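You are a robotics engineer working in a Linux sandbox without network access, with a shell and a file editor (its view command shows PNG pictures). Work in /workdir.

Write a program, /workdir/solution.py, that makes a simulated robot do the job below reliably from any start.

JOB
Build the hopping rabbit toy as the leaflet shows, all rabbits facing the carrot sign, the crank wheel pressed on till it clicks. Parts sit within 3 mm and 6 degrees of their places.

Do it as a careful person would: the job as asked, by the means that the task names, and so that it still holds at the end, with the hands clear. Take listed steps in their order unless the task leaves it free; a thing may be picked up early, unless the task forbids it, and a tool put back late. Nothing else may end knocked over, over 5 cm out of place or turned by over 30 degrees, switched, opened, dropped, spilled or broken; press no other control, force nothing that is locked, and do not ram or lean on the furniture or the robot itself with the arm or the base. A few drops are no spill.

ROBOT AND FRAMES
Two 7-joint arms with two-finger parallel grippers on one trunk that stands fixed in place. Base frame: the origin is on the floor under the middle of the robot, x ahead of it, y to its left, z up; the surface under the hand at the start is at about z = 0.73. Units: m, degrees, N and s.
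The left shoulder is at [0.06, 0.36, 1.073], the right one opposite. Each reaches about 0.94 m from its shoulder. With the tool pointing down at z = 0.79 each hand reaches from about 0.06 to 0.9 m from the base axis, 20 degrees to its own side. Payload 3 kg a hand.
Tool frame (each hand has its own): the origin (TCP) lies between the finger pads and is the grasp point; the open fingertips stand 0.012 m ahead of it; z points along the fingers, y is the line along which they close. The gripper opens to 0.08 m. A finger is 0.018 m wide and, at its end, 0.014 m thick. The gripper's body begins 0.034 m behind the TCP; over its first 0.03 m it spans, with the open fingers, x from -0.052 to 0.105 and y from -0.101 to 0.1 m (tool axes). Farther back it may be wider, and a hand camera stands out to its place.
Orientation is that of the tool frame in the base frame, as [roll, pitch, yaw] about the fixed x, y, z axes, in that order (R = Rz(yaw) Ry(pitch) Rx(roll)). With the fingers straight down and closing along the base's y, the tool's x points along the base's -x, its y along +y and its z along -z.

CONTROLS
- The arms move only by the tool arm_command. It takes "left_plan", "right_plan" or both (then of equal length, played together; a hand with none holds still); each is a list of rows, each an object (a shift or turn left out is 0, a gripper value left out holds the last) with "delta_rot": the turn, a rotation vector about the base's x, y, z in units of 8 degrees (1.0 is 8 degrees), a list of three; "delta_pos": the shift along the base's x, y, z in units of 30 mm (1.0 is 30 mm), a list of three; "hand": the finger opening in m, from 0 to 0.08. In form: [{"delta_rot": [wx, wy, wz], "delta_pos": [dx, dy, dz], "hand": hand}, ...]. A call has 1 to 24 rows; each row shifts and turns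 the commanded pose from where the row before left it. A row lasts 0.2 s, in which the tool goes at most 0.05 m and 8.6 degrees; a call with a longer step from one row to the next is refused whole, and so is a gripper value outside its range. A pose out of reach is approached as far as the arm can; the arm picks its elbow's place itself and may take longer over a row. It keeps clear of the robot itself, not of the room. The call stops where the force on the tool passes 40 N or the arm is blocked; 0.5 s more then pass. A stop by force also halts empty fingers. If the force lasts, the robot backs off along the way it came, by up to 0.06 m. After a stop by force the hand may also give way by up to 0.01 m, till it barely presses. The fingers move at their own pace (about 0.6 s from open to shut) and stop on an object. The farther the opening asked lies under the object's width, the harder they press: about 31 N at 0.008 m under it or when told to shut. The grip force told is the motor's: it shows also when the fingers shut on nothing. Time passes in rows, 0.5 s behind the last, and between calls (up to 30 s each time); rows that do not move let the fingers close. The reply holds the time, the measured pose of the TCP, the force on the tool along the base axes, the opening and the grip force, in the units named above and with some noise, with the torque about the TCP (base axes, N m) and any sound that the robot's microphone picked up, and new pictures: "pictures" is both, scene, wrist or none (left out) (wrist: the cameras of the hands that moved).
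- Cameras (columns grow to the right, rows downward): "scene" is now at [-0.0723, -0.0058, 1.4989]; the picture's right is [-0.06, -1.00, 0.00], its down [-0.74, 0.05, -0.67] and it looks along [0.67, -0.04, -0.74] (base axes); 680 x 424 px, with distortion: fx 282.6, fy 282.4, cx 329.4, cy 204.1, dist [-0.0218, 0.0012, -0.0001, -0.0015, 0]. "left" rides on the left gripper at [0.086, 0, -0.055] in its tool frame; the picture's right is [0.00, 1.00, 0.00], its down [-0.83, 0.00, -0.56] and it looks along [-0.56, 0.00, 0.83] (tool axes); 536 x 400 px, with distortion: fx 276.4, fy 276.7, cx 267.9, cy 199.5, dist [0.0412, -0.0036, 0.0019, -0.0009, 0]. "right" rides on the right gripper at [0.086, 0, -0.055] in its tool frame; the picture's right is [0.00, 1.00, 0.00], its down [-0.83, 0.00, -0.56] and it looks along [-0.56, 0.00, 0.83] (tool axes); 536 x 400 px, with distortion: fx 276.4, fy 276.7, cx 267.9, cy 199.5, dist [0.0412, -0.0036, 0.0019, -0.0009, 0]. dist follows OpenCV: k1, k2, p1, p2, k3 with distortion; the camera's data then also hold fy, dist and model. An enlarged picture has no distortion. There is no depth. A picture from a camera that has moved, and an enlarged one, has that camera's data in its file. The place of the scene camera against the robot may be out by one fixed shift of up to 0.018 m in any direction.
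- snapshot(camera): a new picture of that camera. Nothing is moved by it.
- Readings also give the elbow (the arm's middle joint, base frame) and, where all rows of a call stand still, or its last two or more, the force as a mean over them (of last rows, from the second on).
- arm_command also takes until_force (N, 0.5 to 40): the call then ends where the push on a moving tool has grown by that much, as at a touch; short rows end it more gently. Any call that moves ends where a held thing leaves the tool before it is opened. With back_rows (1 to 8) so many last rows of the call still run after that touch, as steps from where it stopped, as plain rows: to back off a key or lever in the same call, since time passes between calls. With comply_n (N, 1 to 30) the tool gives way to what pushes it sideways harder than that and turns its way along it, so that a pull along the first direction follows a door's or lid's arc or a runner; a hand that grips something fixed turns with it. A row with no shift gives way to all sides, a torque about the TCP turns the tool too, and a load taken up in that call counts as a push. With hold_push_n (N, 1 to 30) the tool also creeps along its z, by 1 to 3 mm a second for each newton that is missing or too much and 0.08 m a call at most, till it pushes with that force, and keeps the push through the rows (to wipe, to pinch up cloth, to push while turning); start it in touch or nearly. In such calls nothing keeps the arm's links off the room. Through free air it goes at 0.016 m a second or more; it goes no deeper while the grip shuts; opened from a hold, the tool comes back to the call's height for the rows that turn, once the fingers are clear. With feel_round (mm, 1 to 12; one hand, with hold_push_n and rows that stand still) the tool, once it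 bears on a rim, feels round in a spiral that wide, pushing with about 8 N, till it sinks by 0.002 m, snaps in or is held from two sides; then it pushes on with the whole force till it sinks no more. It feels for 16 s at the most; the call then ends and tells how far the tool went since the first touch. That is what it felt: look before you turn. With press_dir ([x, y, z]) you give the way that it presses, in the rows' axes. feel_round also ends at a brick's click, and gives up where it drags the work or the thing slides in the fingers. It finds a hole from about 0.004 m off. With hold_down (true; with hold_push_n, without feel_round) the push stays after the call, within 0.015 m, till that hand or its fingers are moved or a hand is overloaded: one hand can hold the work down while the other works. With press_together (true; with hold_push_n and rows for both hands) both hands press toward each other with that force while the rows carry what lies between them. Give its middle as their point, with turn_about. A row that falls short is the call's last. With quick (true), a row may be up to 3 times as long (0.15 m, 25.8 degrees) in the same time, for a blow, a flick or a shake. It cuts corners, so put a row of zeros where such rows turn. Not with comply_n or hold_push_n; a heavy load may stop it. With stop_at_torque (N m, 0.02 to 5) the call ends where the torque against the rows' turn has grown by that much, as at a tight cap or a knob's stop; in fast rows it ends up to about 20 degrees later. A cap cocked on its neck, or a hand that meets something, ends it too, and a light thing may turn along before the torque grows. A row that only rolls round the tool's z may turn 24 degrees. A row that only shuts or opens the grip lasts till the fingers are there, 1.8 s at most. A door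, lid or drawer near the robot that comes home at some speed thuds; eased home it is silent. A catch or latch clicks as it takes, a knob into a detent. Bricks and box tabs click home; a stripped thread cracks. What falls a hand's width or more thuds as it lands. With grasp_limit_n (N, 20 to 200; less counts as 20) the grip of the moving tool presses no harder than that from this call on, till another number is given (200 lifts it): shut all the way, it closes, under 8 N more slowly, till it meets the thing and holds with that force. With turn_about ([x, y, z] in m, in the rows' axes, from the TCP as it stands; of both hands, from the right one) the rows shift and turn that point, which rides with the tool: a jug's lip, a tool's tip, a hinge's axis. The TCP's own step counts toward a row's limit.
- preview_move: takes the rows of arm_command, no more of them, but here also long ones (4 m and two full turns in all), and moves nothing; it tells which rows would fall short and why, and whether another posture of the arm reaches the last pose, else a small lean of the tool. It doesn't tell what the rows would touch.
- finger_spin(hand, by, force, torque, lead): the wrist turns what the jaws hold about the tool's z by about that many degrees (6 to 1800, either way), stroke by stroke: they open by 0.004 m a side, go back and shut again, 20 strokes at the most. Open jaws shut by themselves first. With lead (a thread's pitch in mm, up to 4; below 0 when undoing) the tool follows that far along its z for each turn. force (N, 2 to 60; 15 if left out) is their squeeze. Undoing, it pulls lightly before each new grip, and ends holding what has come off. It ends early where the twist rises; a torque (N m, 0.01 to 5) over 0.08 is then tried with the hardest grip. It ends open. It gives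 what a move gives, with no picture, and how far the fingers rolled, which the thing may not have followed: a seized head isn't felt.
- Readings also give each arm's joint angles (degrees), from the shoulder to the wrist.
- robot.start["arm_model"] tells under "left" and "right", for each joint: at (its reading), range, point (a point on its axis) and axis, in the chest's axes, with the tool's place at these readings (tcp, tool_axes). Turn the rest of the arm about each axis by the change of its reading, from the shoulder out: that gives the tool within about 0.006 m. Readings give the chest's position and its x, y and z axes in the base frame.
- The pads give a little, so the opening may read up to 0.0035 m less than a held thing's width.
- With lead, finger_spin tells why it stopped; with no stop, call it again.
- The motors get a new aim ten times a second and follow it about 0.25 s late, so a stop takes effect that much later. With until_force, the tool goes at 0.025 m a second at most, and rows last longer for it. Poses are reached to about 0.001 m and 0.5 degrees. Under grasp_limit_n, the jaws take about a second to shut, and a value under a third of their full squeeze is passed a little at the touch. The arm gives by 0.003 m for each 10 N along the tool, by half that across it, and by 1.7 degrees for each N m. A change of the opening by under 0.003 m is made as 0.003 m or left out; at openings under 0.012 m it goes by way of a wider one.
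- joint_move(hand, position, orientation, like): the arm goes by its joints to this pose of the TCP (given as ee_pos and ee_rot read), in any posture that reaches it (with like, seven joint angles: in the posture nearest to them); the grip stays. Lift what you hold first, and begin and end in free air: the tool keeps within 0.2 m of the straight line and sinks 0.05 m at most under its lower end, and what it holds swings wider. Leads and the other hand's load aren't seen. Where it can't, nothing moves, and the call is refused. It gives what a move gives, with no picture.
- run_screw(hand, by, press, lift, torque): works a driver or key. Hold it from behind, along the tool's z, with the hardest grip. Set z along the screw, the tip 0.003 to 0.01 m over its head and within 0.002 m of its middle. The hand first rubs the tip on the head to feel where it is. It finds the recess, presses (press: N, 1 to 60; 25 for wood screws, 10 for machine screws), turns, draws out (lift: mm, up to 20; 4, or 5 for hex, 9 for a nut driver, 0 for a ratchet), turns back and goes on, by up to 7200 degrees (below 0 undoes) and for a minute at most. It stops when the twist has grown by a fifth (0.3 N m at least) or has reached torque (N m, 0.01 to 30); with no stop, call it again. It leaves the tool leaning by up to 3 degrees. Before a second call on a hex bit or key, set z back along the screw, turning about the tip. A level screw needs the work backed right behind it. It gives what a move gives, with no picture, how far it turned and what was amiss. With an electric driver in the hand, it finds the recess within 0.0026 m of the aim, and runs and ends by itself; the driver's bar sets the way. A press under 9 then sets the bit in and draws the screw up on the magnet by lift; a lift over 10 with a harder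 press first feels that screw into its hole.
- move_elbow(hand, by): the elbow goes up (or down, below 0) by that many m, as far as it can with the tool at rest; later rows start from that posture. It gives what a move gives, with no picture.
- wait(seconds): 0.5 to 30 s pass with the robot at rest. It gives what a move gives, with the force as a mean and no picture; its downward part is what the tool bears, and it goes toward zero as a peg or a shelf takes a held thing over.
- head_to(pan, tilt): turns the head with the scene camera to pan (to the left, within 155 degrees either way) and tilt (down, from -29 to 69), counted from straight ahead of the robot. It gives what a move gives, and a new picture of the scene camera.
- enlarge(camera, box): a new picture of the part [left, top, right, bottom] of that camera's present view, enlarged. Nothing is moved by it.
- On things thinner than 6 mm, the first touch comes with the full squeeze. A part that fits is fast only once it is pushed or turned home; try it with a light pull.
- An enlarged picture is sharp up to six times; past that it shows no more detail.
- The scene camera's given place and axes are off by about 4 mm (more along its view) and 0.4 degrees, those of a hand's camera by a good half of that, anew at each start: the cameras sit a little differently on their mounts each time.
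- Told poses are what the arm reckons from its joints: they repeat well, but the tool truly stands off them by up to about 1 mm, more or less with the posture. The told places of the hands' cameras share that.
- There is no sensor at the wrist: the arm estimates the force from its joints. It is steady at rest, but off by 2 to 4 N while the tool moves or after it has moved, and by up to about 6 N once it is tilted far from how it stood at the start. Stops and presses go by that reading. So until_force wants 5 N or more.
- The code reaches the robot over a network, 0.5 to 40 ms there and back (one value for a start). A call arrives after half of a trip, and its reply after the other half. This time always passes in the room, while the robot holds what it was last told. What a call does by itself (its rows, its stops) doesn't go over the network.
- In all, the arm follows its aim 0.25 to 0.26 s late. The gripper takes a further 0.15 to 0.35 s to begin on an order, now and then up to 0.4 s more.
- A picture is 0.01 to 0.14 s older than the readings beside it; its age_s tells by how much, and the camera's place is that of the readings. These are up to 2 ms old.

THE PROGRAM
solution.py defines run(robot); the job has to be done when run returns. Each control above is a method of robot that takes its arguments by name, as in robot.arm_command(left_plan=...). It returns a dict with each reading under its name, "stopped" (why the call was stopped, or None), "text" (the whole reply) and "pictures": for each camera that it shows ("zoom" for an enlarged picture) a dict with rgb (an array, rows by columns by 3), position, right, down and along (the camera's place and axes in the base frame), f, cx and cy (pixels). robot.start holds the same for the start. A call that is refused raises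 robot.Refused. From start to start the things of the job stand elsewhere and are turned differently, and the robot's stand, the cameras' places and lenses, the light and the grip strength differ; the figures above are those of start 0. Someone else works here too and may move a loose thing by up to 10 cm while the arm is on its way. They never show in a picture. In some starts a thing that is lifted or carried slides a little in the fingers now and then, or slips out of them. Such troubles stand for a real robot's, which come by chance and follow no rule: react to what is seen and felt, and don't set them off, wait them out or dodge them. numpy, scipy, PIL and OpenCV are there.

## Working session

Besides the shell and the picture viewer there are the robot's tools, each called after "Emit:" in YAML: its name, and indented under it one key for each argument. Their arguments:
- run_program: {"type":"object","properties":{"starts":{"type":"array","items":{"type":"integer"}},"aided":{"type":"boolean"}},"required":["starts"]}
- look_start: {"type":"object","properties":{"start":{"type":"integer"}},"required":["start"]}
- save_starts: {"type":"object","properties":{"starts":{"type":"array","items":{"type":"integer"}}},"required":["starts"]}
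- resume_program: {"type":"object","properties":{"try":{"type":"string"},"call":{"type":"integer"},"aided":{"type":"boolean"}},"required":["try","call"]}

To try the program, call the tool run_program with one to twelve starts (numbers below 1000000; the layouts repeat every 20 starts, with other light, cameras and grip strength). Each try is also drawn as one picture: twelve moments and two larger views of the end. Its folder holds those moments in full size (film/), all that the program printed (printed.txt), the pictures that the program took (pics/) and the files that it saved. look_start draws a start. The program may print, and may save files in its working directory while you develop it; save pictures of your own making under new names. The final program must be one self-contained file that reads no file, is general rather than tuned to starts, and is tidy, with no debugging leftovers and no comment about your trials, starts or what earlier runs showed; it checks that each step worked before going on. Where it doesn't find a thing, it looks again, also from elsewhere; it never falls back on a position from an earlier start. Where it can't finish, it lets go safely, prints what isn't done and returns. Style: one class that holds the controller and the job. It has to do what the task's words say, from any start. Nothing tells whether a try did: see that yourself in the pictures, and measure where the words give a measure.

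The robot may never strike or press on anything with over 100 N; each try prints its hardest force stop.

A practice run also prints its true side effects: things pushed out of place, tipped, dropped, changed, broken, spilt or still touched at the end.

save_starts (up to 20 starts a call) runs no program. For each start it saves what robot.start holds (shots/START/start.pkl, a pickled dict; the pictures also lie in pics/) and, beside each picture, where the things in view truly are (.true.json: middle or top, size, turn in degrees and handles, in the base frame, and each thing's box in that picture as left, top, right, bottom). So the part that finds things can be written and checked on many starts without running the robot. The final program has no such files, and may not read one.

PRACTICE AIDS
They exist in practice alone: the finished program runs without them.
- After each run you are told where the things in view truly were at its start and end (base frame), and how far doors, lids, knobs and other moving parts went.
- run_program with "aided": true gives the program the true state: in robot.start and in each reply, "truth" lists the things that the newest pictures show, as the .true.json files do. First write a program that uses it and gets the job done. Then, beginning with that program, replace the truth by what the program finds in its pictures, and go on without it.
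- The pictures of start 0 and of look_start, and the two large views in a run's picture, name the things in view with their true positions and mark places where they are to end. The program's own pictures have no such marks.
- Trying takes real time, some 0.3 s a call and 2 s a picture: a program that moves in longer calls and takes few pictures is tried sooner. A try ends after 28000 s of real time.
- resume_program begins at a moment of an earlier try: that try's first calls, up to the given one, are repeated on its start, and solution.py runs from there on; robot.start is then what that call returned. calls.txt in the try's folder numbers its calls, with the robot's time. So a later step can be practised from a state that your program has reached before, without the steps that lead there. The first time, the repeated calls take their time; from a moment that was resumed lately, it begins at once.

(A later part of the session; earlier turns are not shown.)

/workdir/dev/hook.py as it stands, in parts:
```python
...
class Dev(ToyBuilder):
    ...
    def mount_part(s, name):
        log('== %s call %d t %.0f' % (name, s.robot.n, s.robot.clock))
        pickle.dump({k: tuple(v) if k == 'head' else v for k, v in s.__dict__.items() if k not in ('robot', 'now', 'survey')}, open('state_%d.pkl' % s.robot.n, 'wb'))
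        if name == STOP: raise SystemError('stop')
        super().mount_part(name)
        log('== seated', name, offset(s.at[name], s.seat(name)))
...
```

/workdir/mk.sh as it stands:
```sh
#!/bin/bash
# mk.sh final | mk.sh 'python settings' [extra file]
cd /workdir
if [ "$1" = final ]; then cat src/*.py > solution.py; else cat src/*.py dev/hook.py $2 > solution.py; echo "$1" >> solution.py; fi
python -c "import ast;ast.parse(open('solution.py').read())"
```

```bash
cd /workdir && sed -i "s/{k: tuple(v) if k == 'head'/{k: tuple(v._replace(scene=())) if k == 'head'/" dev/hook.py && ./mk.sh "" && python dev/smoke.py
```

```text
built 13 calls 271 clock 288.09999999999997
```

Emit:
run_program:
  starts: [0,3]
  aided: true

```text
start 0: the program ran to its end; ended at 166 s after 145 calls; force stops 0; side effects: hop deck is still touched; picture: runs/023_start0/film.png
truly, at the start (base frame, m): end wall middle [0.685, 0.14, 0.804], turned -90.0 degrees; end wall middle [0.685, 0.195, 0.804], turned -90.0 degrees; cam shaft middle [0.57, -0.057, 0.779], turned -146.0 degrees; grass deck middle [0.493, -0.05, 0.765], turned -90.0 degrees; guide block middle [0.545, -0.235, 0.763], turned -90.0 degrees; white hopping rabbit middle [0.545, 0.12, 0.807], turned -90.0 degrees; guide block middle [0.545, -0.29, 0.763], turned -90.0 degrees; pink hopping rabbit middle [0.545, 0.192, 0.807], turned -90.0 degrees; guide block middle [0.545, -0.345, 0.763], turned -90.0 degrees; yellow hopping rabbit middle [0.545, 0.264, 0.807], turned -90.0 degrees; carrot sign middle [0.685, -0.34, 0.787], turned -90.0 degrees; crank wheel middle [0.685, -0.259, 0.772], turned 163.0 degrees; toy plinth middle [0.675, -0.05, 0.759], turned -90.0 degrees; cam toy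 board middle [0.615, -0.05, 0.757], turned -90.0 degrees; cam toy leaflet middle [0.932, -0.078, 0.863], turned -78.0 degrees
truly, at the end (base frame, m): end wall middle [0.674, -0.149, 0.811], turned -90.0 degrees; end wall middle [0.674, 0.051, 0.811], turned -90.0 degrees; cam shaft middle [0.674, -0.055, 0.804], turned -31.0 degrees; grass deck middle [0.674, -0.048, 0.873], turned -90.0 degrees; guide block middle [0.543, -0.234, 0.763], turned -90.0 degrees; white hopping rabbit middle [0.544, 0.122, 0.807], turned -90.0 degrees; guide block middle [0.543, -0.289, 0.763], turned -90.0 degrees; pink hopping rabbit middle [0.544, 0.194, 0.807], turned -90.0 degrees; guide block middle [0.543, -0.344, 0.763], turned -90.0 degrees; yellow hopping rabbit middle [0.545, 0.266, 0.807], turned -90.0 degrees; carrot sign middle [0.683, -0.339, 0.787], turned -90.0 degrees; crank wheel middle [0.673, -0.18, 0.806], turned -4.0 degrees; toy plinth middle [0.674, -0.049, 0.759], turned -90.0 degrees; cam toy board middle [0.614, -0.049, 0.757], turned -90.0 degrees; cam toy leaflet middle [0.932, -0.078, 0.863], turned -78.0 degrees
ENDED Setback('the deck does not go on')
built 5 calls 145 clock 165.8

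start 3: the program ran to its end; ended at 328 s after 281 calls; force stops 0; side effects: none; picture: runs/023_start3/film.png
truly, at the start (base frame, m): end wall middle [0.585, 0.09, 0.804], turned -90.0 degrees; end wall middle [0.585, 0.145, 0.804], turned -90.0 degrees; cam shaft middle [0.47, -0.107, 0.779], turned -146.0 degrees; grass deck middle [0.393, -0.1, 0.765], turned -90.0 degrees; guide block middle [0.445, -0.285, 0.763], turned -90.0 degrees; white hopping rabbit middle [0.445, 0.07, 0.807], turned -90.0 degrees; guide block middle [0.445, -0.34, 0.763], turned -90.0 degrees; pink hopping rabbit middle [0.445, 0.142, 0.807], turned -90.0 degrees; guide block middle [0.445, -0.395, 0.763], turned -90.0 degrees; yellow hopping rabbit middle [0.445, 0.214, 0.807], turned -90.0 degrees; carrot sign middle [0.585, -0.39, 0.787], turned -90.0 degrees; crank wheel middle [0.585, -0.309, 0.772], turned 163.0 degrees; toy plinth middle [0.575, -0.1, 0.759], turned -90.0 degrees; cam toy board middle [0.515, -0.1, 0.757], turned -90.0 degrees; cam toy leaflet middle [0.817, -0.119, 0.863], turned -96.0 degrees
truly, at the end (base frame, m): end wall middle [0.575, -0.199, 0.811], turned -90.0 degrees; end wall middle [0.575, 0.001, 0.811], turned -90.0 degrees; cam shaft middle [0.575, -0.106, 0.804], turned 148.0 degrees; grass deck middle [0.575, -0.099, 0.855], turned -90.0 degrees; guide block middle [0.575, -0.033, 0.859], turned -89.0 degrees; white hopping rabbit middle [0.575, -0.033, 0.875], turned -89.0 degrees; guide block middle [0.575, -0.087, 0.859], turned -90.0 degrees; pink hopping rabbit middle [0.575, -0.086, 0.885], turned -90.0 degrees; guide block middle [0.575, -0.141, 0.859], turned -90.0 degrees; yellow hopping rabbit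 middle [0.576, -0.14, 0.886], turned -90.0 degrees; carrot sign middle [0.575, -0.181, 0.884], turned -90.0 degrees; crank wheel middle [0.575, -0.231, 0.806], turned 180.0 degrees; toy plinth middle [0.575, -0.099, 0.759], turned -90.0 degrees; cam toy board middle [0.514, -0.099, 0.757], turned -90.0 degrees; cam toy leaflet middle [0.817, -0.119, 0.863], turned -96.0 degrees
built 13 calls 281 clock 327.9
```

```bash
cd /workdir
dev/lg 023_start0 150 | sed -n '/== deck/,$p' | sed 's/gap [0-9.]*//' | head -60; echo; dev/lg 023_start3 150 | sed -n '/== deck/,/== left guide/p' | tail -n +9| sed 's/gap [0-9.]*//'
```

```text
== deck call 107 t 126
 grip deck left lean 0 0
 move c108 t131 r err [-0.1 0. 0.] F [-0.9, 0.8, -1.9]  
 move c109 t135 l err [0.5 0.1 -0.4] F [1.7, -0.9, -1.6]  
 v026 c110 deck +0 moved [1.62 0.73 0.32 0.1 -0. 0.04] match (1.0, 258) true [0.2 1.2 -0.3]
 move c111 t137 l err [0.1 0.5 -0.3] F [1.8, -0.7, -1.3]  
 v027 c112 deck +0 moved [-0.24 0.21 -0.03 0.01 -0.02 -0.02] match (0.96, 257) true [-0. 1.4 -0.3]
 move c114 t140 l err [0.2 0.6 -0.6] F [0.1, 0.4, -1.8]  seat [-181.3 0.79 -61.58 -0.24 0.23 -0.09]
 move c115 t144 l err [-0. 0.4 -0.4] F [0.8, -0.8, -1.3]  seat [-0.11 0.4 26.63 -1.74 -0.07 -0.19]
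 v028 c116 deck +0 HELD moved [0.01 -0.34 -1.13 0.63 0.24 -0.04] match (0.96, 246) true [0.4 1.4 -0.6]
 head [-2.37 -2.78 0.94 -0.09 0.04 0.03]
 v029 c117 plinth +0 moved [0.17 1.31 0. 0. -0. -0.24] match (0.96, 192) true [1. 1.9 -1.1]
 v029 c117 left wall +0 moved [-0. 0.13 0. -0.04 0. 0.] match (0.89, 79) true [1.3 1.9 -0.9]
 v029 c117 right wall +0 moved [-0.01 -0.07 -0. 0.36 0. -0.] match (0.94, 79) true [1.4 1.3 -1.4]
 tabs [0.21 -0.74]
 move c118 t146 l err [0.8 -0.7 3.6] F [-0.3, -1.6, 4.4]  seat [0.9 -0.36 17.75 -1.5 0.07 0.11]
 v030 c119 deck +0 HELD moved [0.01 0.06 -0.15 0.31 0.06 0.01] match (0.96, 246) true [0.6 1.4 -0.5]
 move c120 t148 l err [-0.2 0. -1.5] F [1.5, -1.7, 4.0]  seat [-0.19 0.2 18.57 -1.8 -0.26 0.03]
 v031 c121 deck +0 HELD moved [-0. -0. -0.03 0.04 0. -0.] match (0.96, 247) true [0.5 0.9 -0.6]
 head [-0.26 -1.05 0.1 -0.08 0.04 -0.02]
 v032 c122 plinth +0 moved [-0.41 -0.3 0. 0. -0. -0.01] match (0.95, 192) true [0.5 1.6 -1.1]
 v032 c122 left wall +0 moved [-0.01 0.14 -0.01 0.03 -0. 0.] match (0.9, 68) true [0.9 1.5 -0.9]
 v032 c122 right wall +0 moved [0. -0.05 0.01 0.25 0. 0.] match (0.92, 72) true [1. 1.2 -1.4]
 tabs [0.09 -0.53]
 move c123 t150 l err [0.1 0.5 1.6] F [0.3, -0.8, 5.0]  seat [0.11 0.59 15.95 -1.76 0.14 0.13]
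 v033 c124 deck +0 HELD moved [0.05 0.28 -1.37 2.39 0.03 0.07] match (0.97, 252) true [0.5 1.1 -0.6]
 move c125 t151 l err [-0.2 -0. -1.8] F [1.2, -0.4, 4.8]  seat [-0.28 0.05 18.33 -1.87 -0.02 -0.09]
 v034 c126 deck +0 HELD moved [-0.01 0.04 -0.16 0.3 0. -0.] match (0.94, 255) true [-0. 1.5 0.]
 head [-0.78 -1.11 -0.23 -0.06 0.04 -0.04]
 v035 c127 plinth +0 moved [0.03 0.15 0. -0. -0. 0.12] match (0.96, 196) true [0.6 1.7 -1.1]
 v035 c127 left wall +0 moved [-0. 0.12 0. 0.2 0. -0.] match (0.9, 67) true [0.7 1.5 -0.9]
 v035 c127 right wall +0 moved [0.01 -0.06 0.01 0.44 0. -0.] match (0.94, 70) true [1.2 1.1 -1.4]
 tabs [-0.26 -0.89]
 move c128 t153 l err [0.2 -0.3 1.5] F [1.0, -0.5, 4.9]  seat [0.11 -0.16 16.14 -2.18 0.08 -0.12]
 v036 c129 deck +0 HELD moved [0.06 0.24 -1.61 2.69 0.01 0.06] match (0.98, 263) true [0.5 1.4 -0.6]
 move c130 t155 l err [0.1 0.5 -1.6] F [2.0, -1.3, 3.4]  seat [0.02 0.68 18.46 -1.79 0.09 -0.15]
 v037 c131 deck +0 HELD moved [0.04 0.02 -0.04 0.08 0.09 0.03] match (0.97, 264) true [0.4 1.3 -0.7]
 head [-0.35 -0.61 -0.13 -0.04 0.02 0.03]
 v038 c132 plinth +0 moved [-0.08 -0.02 0. -0. -0. -0.03] match (0.96, 197) true [0.5 1.7 -1.1]
 v038 c132 left wall +0 moved [0.01 0.12 0.01 -0.18 0. -0.] match (0.9, 69) true [0.7 1.9 -0.9]
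 v038 c132 right wall +0 moved [0. -0.08 0.01 0.25 0. -0.] match (0.96, 72) true [1.1 1.2 -1.4]
 tabs [0.46 -0.55]
 move c133 t157 l err [-0.1 -0.1 1.] F [0.9, -1.1, 5.9]  seat [-0.14 0.01 15.33 -1.7 -0.21 -0.14]
 v039 c134 deck +0 HELD moved [-0.01 0.28 -1.63 2.68 -0.04 0.03] match (0.95, 281) true [0.1 1.6 -0.5]
 move c135 t159 l err [-0.4 -0. -1.3] F [1.7, -0.4, 0.4]  seat [-0.36 0. 18.81 -1.92 -0.05 0.07]
 v040 c136 deck +0 HELD moved [0.01 -0.01 -0.01 0.02 -0. 0.01] match (0.92, 281) true [-0.1 1.6 -0.3]
 head [-0.29 -0.41 -0.03 -0.02 0.03 -0.01]
 v041 c137 plinth +0 moved [-0.08 -0.19 0. -0. 0. 0.02] match (0.96, 196) true [0.4 1.5 -1.1]
 v041 c137 left wall +0 moved [-0.01 0.11 -0.01 0.08 -0. -0.01] match (0.87, 67) true [0.5 1.4 -0.9]
 v041 c137 right wall +0 moved [0. -0.08 0.01 0.31 0. -0.01] match (0.94, 72) true [1. 1. -1.4]
 tabs [-0.05 -0.67]
 move c138 t161 l err [0.1 -0.7 3.3] F [0.9, -0.5, 4.2]  seat [0.18 0.12 17.52 -1.6 -0.05 0.16]
 v042 c139 deck +0 HELD moved [0.01 0.05 -0.4 0.69 0.01 0.02] match (0.89, 284) true [0.3 1.5 -0.]
 move c140 t162 l err [-0. 0.6 -1.6] F [-0.1, -0.8, 2.8]  seat [-0.18 1.34 18.49 -1.81 0.07 -0.24]
 v043 c141 deck +0 HELD moved [-0.01 0.02 -0.1 0.15 -0. -0.01] match (0.9, 287) true [-0. 0.7 -0.8]
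 head [-0.15 -0.22 -0.04 -0. 0.01 -0.02]
 v044 c142 plinth +0 moved [0.26 -0.06 0. -0. 0. 0.02] match (0.97, 197) true [0.7 1.4 -1.1]
 v044 c142 left wall +0 moved [0. 0.06 0.01 -0.56 0. -0.01] match (0.88, 68) true [0.8 1.9 -0.9]
 v044 c142 right wall +0 moved [0. -0.06 0.01 0.07 0. -0.] match (0.94, 69) true [1.3 1.2 -1.4]
 tabs [1.12 -0.19]

 move c114 t142 l err [0. 0.5 0.7] F [-0.5, 0.1, 0.4]  seat [-0. 0.56 27.64 -1.55 -0.11 -0.06]
 v028 c115 deck +0 HELD moved [0.1 0.26 -2.42 0.63 0.11 0.16] match (0.97, 265) true [-0. 0.9 0.]
 head [0.59 -0.67 0.27 -0.05 0.01 -0.09]
 v029 c116 plinth +0 moved [-0.2 1.06 -0.01 0. 0.01 -0.25] match (0.97, 230) true [0.9 0.4 -0.2]
 v029 c116 left wall +0 moved [0.01 0.11 0.01 0.47 0. -0.01] match (0.97, 92) true [-0. 0.4 -0.8]
 v029 c116 right wall +0 moved [0.03 0.04 0.02 0.09 0.01 0.] match (0.92, 87) true [-0.3 0.7 0.4]
 tabs [-0.77 -0.12]
 move c117 t144 l err [-0.1 0.2 -0.] F [0.2, 0.1, -0.7]  seat [-0.24 -0.6 14.44 -1.92 0.01 -0.16]
 v030 c118 deck +0 HELD moved [0.01 -0.02 0.01 -0.02 0.03 0.] match (0.98, 265) true [-0.5 0.6 0.3]
 v031 c119 deck +0 HELD moved [0.01 -0. 0. -0. 0.01 0.] match (0.98, 265) true [-0.5 0.6 0.3]
 head [-0. 0.08 0.15 -0.01 0.01 -0.03]
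 v032 c120 plinth +0 moved [-0.23 -0.1 -0.01 0. 0.01 0.02] match (0.99, 230) true [0.7 0.3 -0.2]
 v032 c120 left wall +0 moved [0.01 0.08 0.01 0.44 0. -0.01] match (0.92, 84) true [-0.3 0.3 -0.8]
 v032 c120 right wall +0 moved [0.02 0.06 0.02 0.03 0.01 0.] match (0.95, 73) true [-0.5 0.6 0.4]
 tabs [-0.76 0.]
 move c121 t146 l err [0.4 -0.2 0.8] F [-0.4, 0.1, 2.0]  seat [0.28 -0.39 11.83 -1.24 0.04 -0.18]
 v033 c122 deck +0 HELD moved [-0.03 -0.02 0.26 -0.39 -0.01 -0.02] match (0.98, 262) true [-0.2 0.7 -0.1]
 move c123 t148 l err [0.2 0.5 -0.9] F [0.0, -0.2, 0.1]  seat [0.04 0.61 13.14 -1.52 0.13 -0.2]
 v034 c124 deck +0 HELD moved [-0. -0.01 0.04 -0.06 0.02 -0.] match (0.98, 262) true [0.6 0.7 -0.]
 head [-0.1 -0.5 0.16 -0.03 0.01 0.]
 v035 c125 plinth +0 moved [0.08 -0.01 -0.01 0. 0. 0.] match (0.99, 230) true [0.7 0.3 -0.2]
 v035 c125 left wall +0 moved [0.02 -0.03 0.02 -0.19 0.01 0.] match (0.96, 51) true [-0.2 0.7 -0.8]
 v035 c125 right wall +0 moved [0.03 0.06 0.02 0.07 0.01 0.] match (0.94, 69) true [-0.4 0.6 0.4]
 tabs [0.32 -0.08]
 move c126 t150 l err [-0.6 0.5 -0.3] F [-1.3, -0.1, -0.1]  seat [-0.36 0.46 10.19 -0.29 -0.36 0.29]
 v036 c127 deck +0 HELD moved [0. 0.01 -0.03 0.02 -0.01 0.] match (0.97, 262) true [0.2 1.4 -0.]
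 move c128 t152 l err [0.1 0.1 1.7] F [-0.6, 0.7, 3.6]  seat [0.18 0.1 0.12 0.14 0.13 0.19]
 move c130 t155 l err [-0.4 -0.2 0.5] F [-0.7, 0.0, 0.4]  
 v037 c131 deck +0 moved [0.21 -0.11 0.26 -0.04 0.01 -0.01] match (0.95, 250) true [0. 0.9 0.2]
== seated deck [0.39 -0.01 0.38 0.09 0.14 0.18]
== left guide call 131 t 155
```

View /workdir/runs/023_start3/film.png

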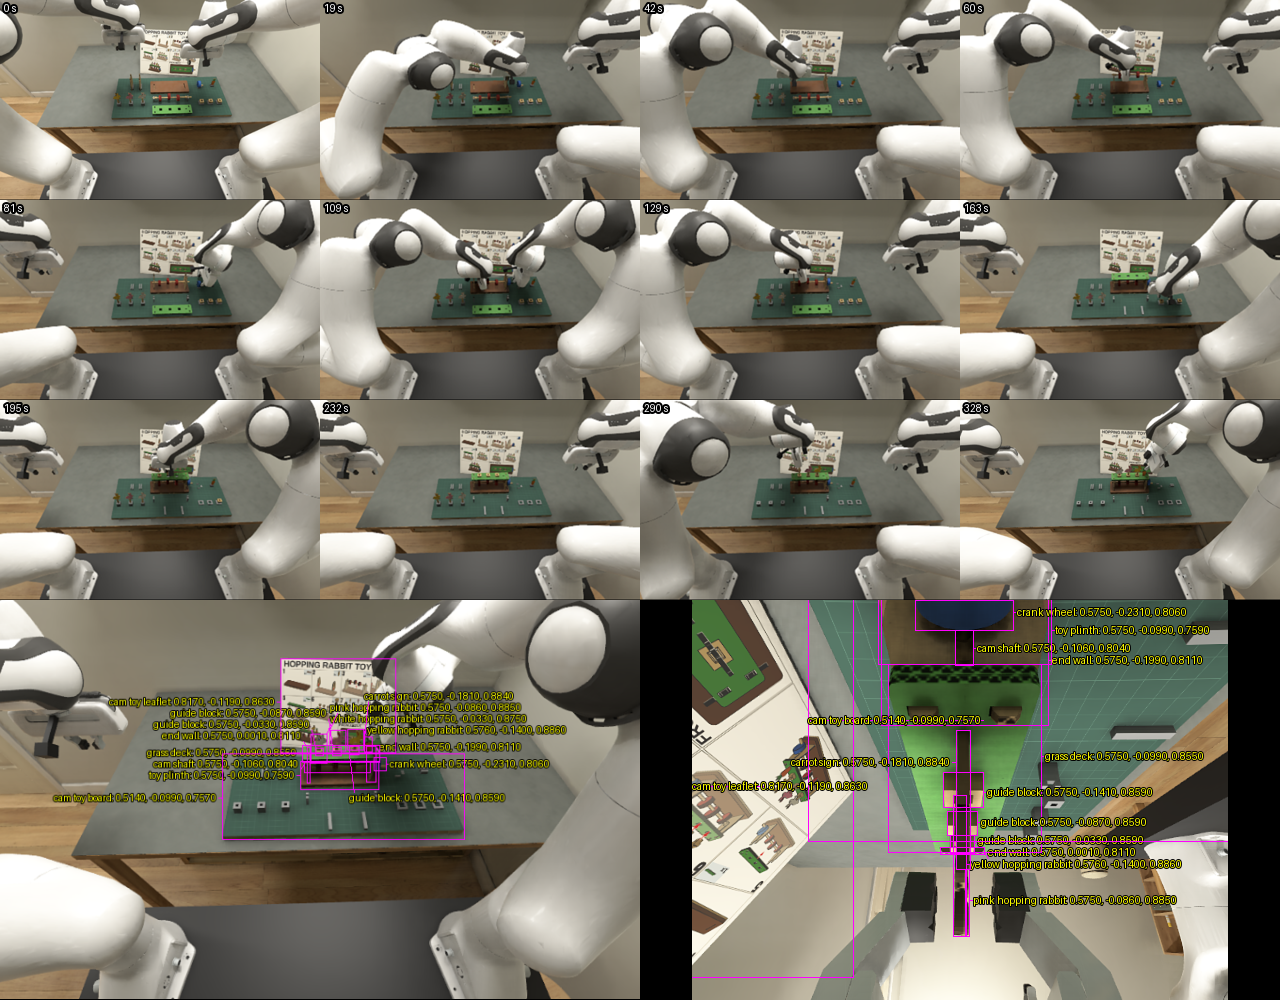

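```bash
cd /workdir && dev/lg 023_start3 150 | sed -n '/== left guide/,$p' | sed 's/gap [0-9.]*//' | awk '/== middle guide call/{s=1} /== yellow rabbit call/{s=0} /== pink rabbit call/{s=1} /== carrot sign call/{s=0} !s || /== seated/' ; R=runs/023_start3; ls $R/m0[4-6]* | xargs -n1 basename | tr '\n' ' '
```

```text
== left guide call 131 t 155
 grip left guide right lean 0 0
 move c132 t160 l err [-0.6 1.1 0.5] F [-0.5, -0.1, -0.2]  
 move c133 t163 r err [0.5 -0.6 -0.7] F [0.8, 0.4, 0.3]  
 v038 c135 left guide +0 moved [-1.04 -0.04 -0.3 0.06 -0.12 -0.13] match (1.0, 254) true [-1.3 -0.2 0.3]
 move c136 t166 r err [-0. -0.3 -0.3] F [0.0, 0.4, 0.2]  
 v039 c138 left guide +0 moved [-0.02 -0.04 -0.31 0.08 0.02 0.02] match (0.99, 276) true [-1.3 -0.3 0.]
 move c140 t169 r err [0.4 0.4 0.] F [0.1, -0.8, -0.4]  seat [-131.14 -251.32 -69.15 0.26 -0.27 -0.03]
 move c141 t172 r err [0.2 0.5 -0.6] F [0.7, -1.5, -1.3]  seat [0.25 0.46 28.43 0.26 -0.17 -0.03]
 v040 c143 left guide +0 HELD moved [-0.51 -0.08 0.51 0.16 1.21 0.26] match (0.81, 198) true [-1.1 0.3 -0.2]
 v040 c143 deck +0 moved [-0.81 0.05 -0.63 0.3 -0.25 -0.08] match (0.98, 484) true [-0.8 0.9 -0.5]
 move c144 t174 r err [0.4 0.1 0.2] F [0.4, 0.8, -0.3]  seat [0.4 0.15 18.21 0.11 0.1 0.02]
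 v041 c146 left guide +0 HELD moved [0.18 0.07 -0.07 0.17 -0.05 0.13] match (0.92, 187) true [-1.3 0. -0.3]
 v041 c146 deck +0 moved [0.24 -0.3 -0.18 0.12 -0.09 0.06] match (0.96, 447) true [-0.6 0.6 -0.6]
 move c147 t176 r err [0.4 -0.2 -0.2] F [0.0, 0.2, 1.4]  seat [0.4 -0.08 9.78 0.17 0.14 0.09]
 move c148 t177 r err [0.5 -0.3 0.2] F [-0.3, 0.6, 1.6]  seat [0.47 -0.2 3.18 0.17 0.14 0.09]
 move c149 t179 r err [-0.3 -0.1 1.9] F [0.1, -0.2, 4.9]  seat [-0.35 -0.05 0.39 0.07 0.14 0.09]
 move c151 t182 r err [-0.7 0.1 -0.7] F [-1.0, 0.1, -1.2]  
 v042 c153 left guide +0 moved [0.2 -0.03 -0.32 -0.08 0.03 0.32] match (0.98, 248) true [-0.8 0.5 -0.4]
== seated left guide [-0.15 -0.08 0.06 -0.01 0.17 0.41]
== seated middle guide [0.32 0.52 0.23 -0.04 0.13 -0.04]
== seated right guide [-0.32 0.17 0.96 -0.03 0.42 0.24]
== yellow rabbit call 195 t 228
 grip yellow rabbit left lean 15 0
 move c196 t232 r err [-0.5 0.3 0.1] F [-0.2, 0.7, 0.1]  
 move c197 t236 l err [0.5 0.8 0.3] F [-0.5, 1.4, -0.5]  
 v053 c199 yellow rabbit +0 moved [0.82 0.94 -0.3 -0. -0.06 0.02] match (0.81, 224) true [0.2 1.2 0.3]
 move c200 t239 l err [-0.3 0.6 -0.5] F [-0.4, 0.8, -0.4]  
 v054 c202 yellow rabbit +0 moved [0.16 0.15 -0.48 -0.03 -0.01 0.] match (0.81, 222) true [0.4 1.3 -0.2]
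 move c204 t242 l err [0. 0.8 -0.5] F [-0.3, 1.2, -0.2]  seat [-128.55 358.24 -52.81 -0.07 0.2 -0.29]
 move c205 t246 l err [0.2 0.7 -0.2] F [-1.0, 1.4, 0.2]  seat [0.34 0.89 57.83 0.03 0.01 -0.04]
 v055 c207 yellow rabbit +0 HELD moved [0.04 -1.35 -0.04 -0.52 -0.04 0.06] match (0.89, 172) true [-0.3 0.8 0.1]
 v055 c207 deck +3 moved [0.47 0.61 0.35 -0.52 0.17 -0.04] match (0.88, 476) true [0.2 1.1 -0.5]
 move c208 t248 l err [0.6 0.4 -0.] F [-0.4, 0.1, -0.4]  seat [0.85 0.14 46.95 0.03 -0.21 0.06]
 v056 c210 yellow rabbit +0 HELD moved [0.03 -0.07 -0.48 0.37 -0.01 0.06] match (0.82, 194) true [-0.2 0.9 -0.5]
 v056 c210 deck +3 moved [0.24 -0.19 -0.34 -0.25 0.17 -0.02] match (0.88, 486) true [0.5 1. -0.8]
 move c211 t250 l err [-0.3 0.6 0.1] F [-0.2, 0.4, -0.1]  seat [-0.78 0.46 39.14 0.15 0.19 0.18]
 move c212 t252 l err [0.4 0.2 0.] F [-0.5, 0.9, -0.5]  seat [0.22 0.43 3.04 0.15 0.1 0.11]
 move c213 t253 l err [-0. 0.4 -0.5] F [0.1, 0.5, -0.6]  seat [-0.32 0.66 0.04 0.15 0.19 0.08]
 move c215 t256 l err [-0.3 0.9 -0.2] F [0.0, 0.5, -1.6]  
 v057 c217 yellow rabbit +0 moved [-0.07 -0.35 -1.26 0.48 0.43 0.12] match (0.84, 263) true [-0.4 0.6 -0.3]
== seated yellow rabbit [-0.39 0.32 -1.22 0.63 0.63 0.2]
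== seated pink rabbit [-0.01 0.33 -0.5 0.22 -0.78 0.32]
== seated white rabbit [0.14 0.17 -0.67 -0.09 -0.41 0.34]
== carrot sign call 259 t 300
 grip carrot sign right lean 30 0
 move c260 t305 l err [0.4 0.4 -0.6] F [-0.2, 0.1, -0.2]  
 move c261 t310 r err [0.6 -0.3 0.6] F [-0.3, -0.5, -1.4]  
 v068 c263 carrot sign +0 moved [-0.49 -1.32 -0.9 -0.03 0.01 -0.19] match (0.87, 169) true [0.5 -1.1 -0.3]
 move c264 t312 r err [-0.1 0.1 0.1] F [0.6, -1.7, 0.0]  
 v069 c266 carrot sign +0 moved [-0.17 0.06 -0.08 -0.02 -0. 0.01] match (0.84, 191) true [0.4 -1. -0.4]
 move c268 t315 r err [0.3 -0.2 0.5] F [-0.3, 0.7, -0.3]  seat [9.21 -209.29 -71.39 0.41 0. -0.11]
 move c269 t318 r err [0.3 0.1 0.] F [-0.3, 0.1, -0.6]  seat [0.28 0.13 28.04 0.21 0.17 -0.]
 v070 c271 carrot sign +0 HELD moved [0.02 1.26 -0.93 0.44 0.12 0.17] match (0.9, 126) true [-0.3 -0. -0.7]
 v070 c271 deck +3 moved [-0.38 -0.84 -1.1 0.42 0.12 0.21] match (0.92, 473) true [0. -0.3 -0.5]
 move c272 t320 r err [0.2 0. -0.2] F [0.7, 0.0, 1.7]  seat [0.12 0.22 16.81 0.24 0.17 -0.14]
 v071 c274 carrot sign +0 HELD moved [0. -0.06 -0.08 -0.04 0.02 0.05] match (0.88, 135) true [0.5 0.7 -1.8]
 v071 c274 deck +3 moved [0.06 0.05 -0.42 0.04 0. -0.1] match (0.91, 424) true [0.1 -0.2 -1.]
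 move c275 t322 r err [0.3 -0.1 0.4] F [0.3, 0.1, -0.2]  seat [0.48 0.01 9.41 0.16 -0.25 0.07]
 move c276 t323 r err [0.1 -0.2 0.2] F [-0.6, -0.4, -0.1]  seat [0.28 -0.09 3.21 0.16 -0.25 -0.03]
 move c277 t325 r err [0.1 -0. 0.9] F [-0.4, 1.4, 2.8]  seat [0.28 0.1 -0.59 0.16 -0.25 0.07]
 move c279 t328 r err [-0.5 0.1 -0.1] F [0.7, -1.5, -0.7]  
 v072 c281 carrot sign +0 moved [-0.23 0.13 -0.43 -0.16 0.42 -0.03] match (0.88, 146) true [0.4 -0. -2.1]
== seated carrot sign [0.05 0.23 -1.02 -0.01 0.17 0.04]
m040_deck.jpg m040_left_guide.jpg m041_deck.jpg m041_left_guide.jpg m042_left_guide.jpg m043_middle_guide.jpg m044_middle_guide.jpg m045_deck.jpg m045_middle_guide.jpg m046_deck.jpg m046_middle_guide.jpg m047_middle_guide.jpg m048_right_guide.jpg m049_right_guide.jpg m050_deck.jpg m050_right_guide.jpg m051_deck.jpg m051_right_guide.jpg m052_right_guide.jpg m053_yellow_rabbit.jpg m054_yellow_rabbit.jpg m055_deck.jpg m055_yellow_rabbit.jpg m056_deck.jpg m056_yellow_rabbit.jpg m057_yellow_rabbit.jpg m058_pink_rabbit.jpg m059_pink_rabbit.jpg m060_deck.jpg m060_pink_rabbit.jpg m061_deck.jpg m061_pink_rabbit.jpg m062_pink_rabbit.jpg m063_white_rabbit.jpg m064_white_rabbit.jpg m065_deck.jpg m065_white_rabbit.jpg m066_deck.jpg m066_white_rabbit.jpg m067_white_rabbit.jpg m068_carrot_sign.jpg m069_carrot_sign.jpg 
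```

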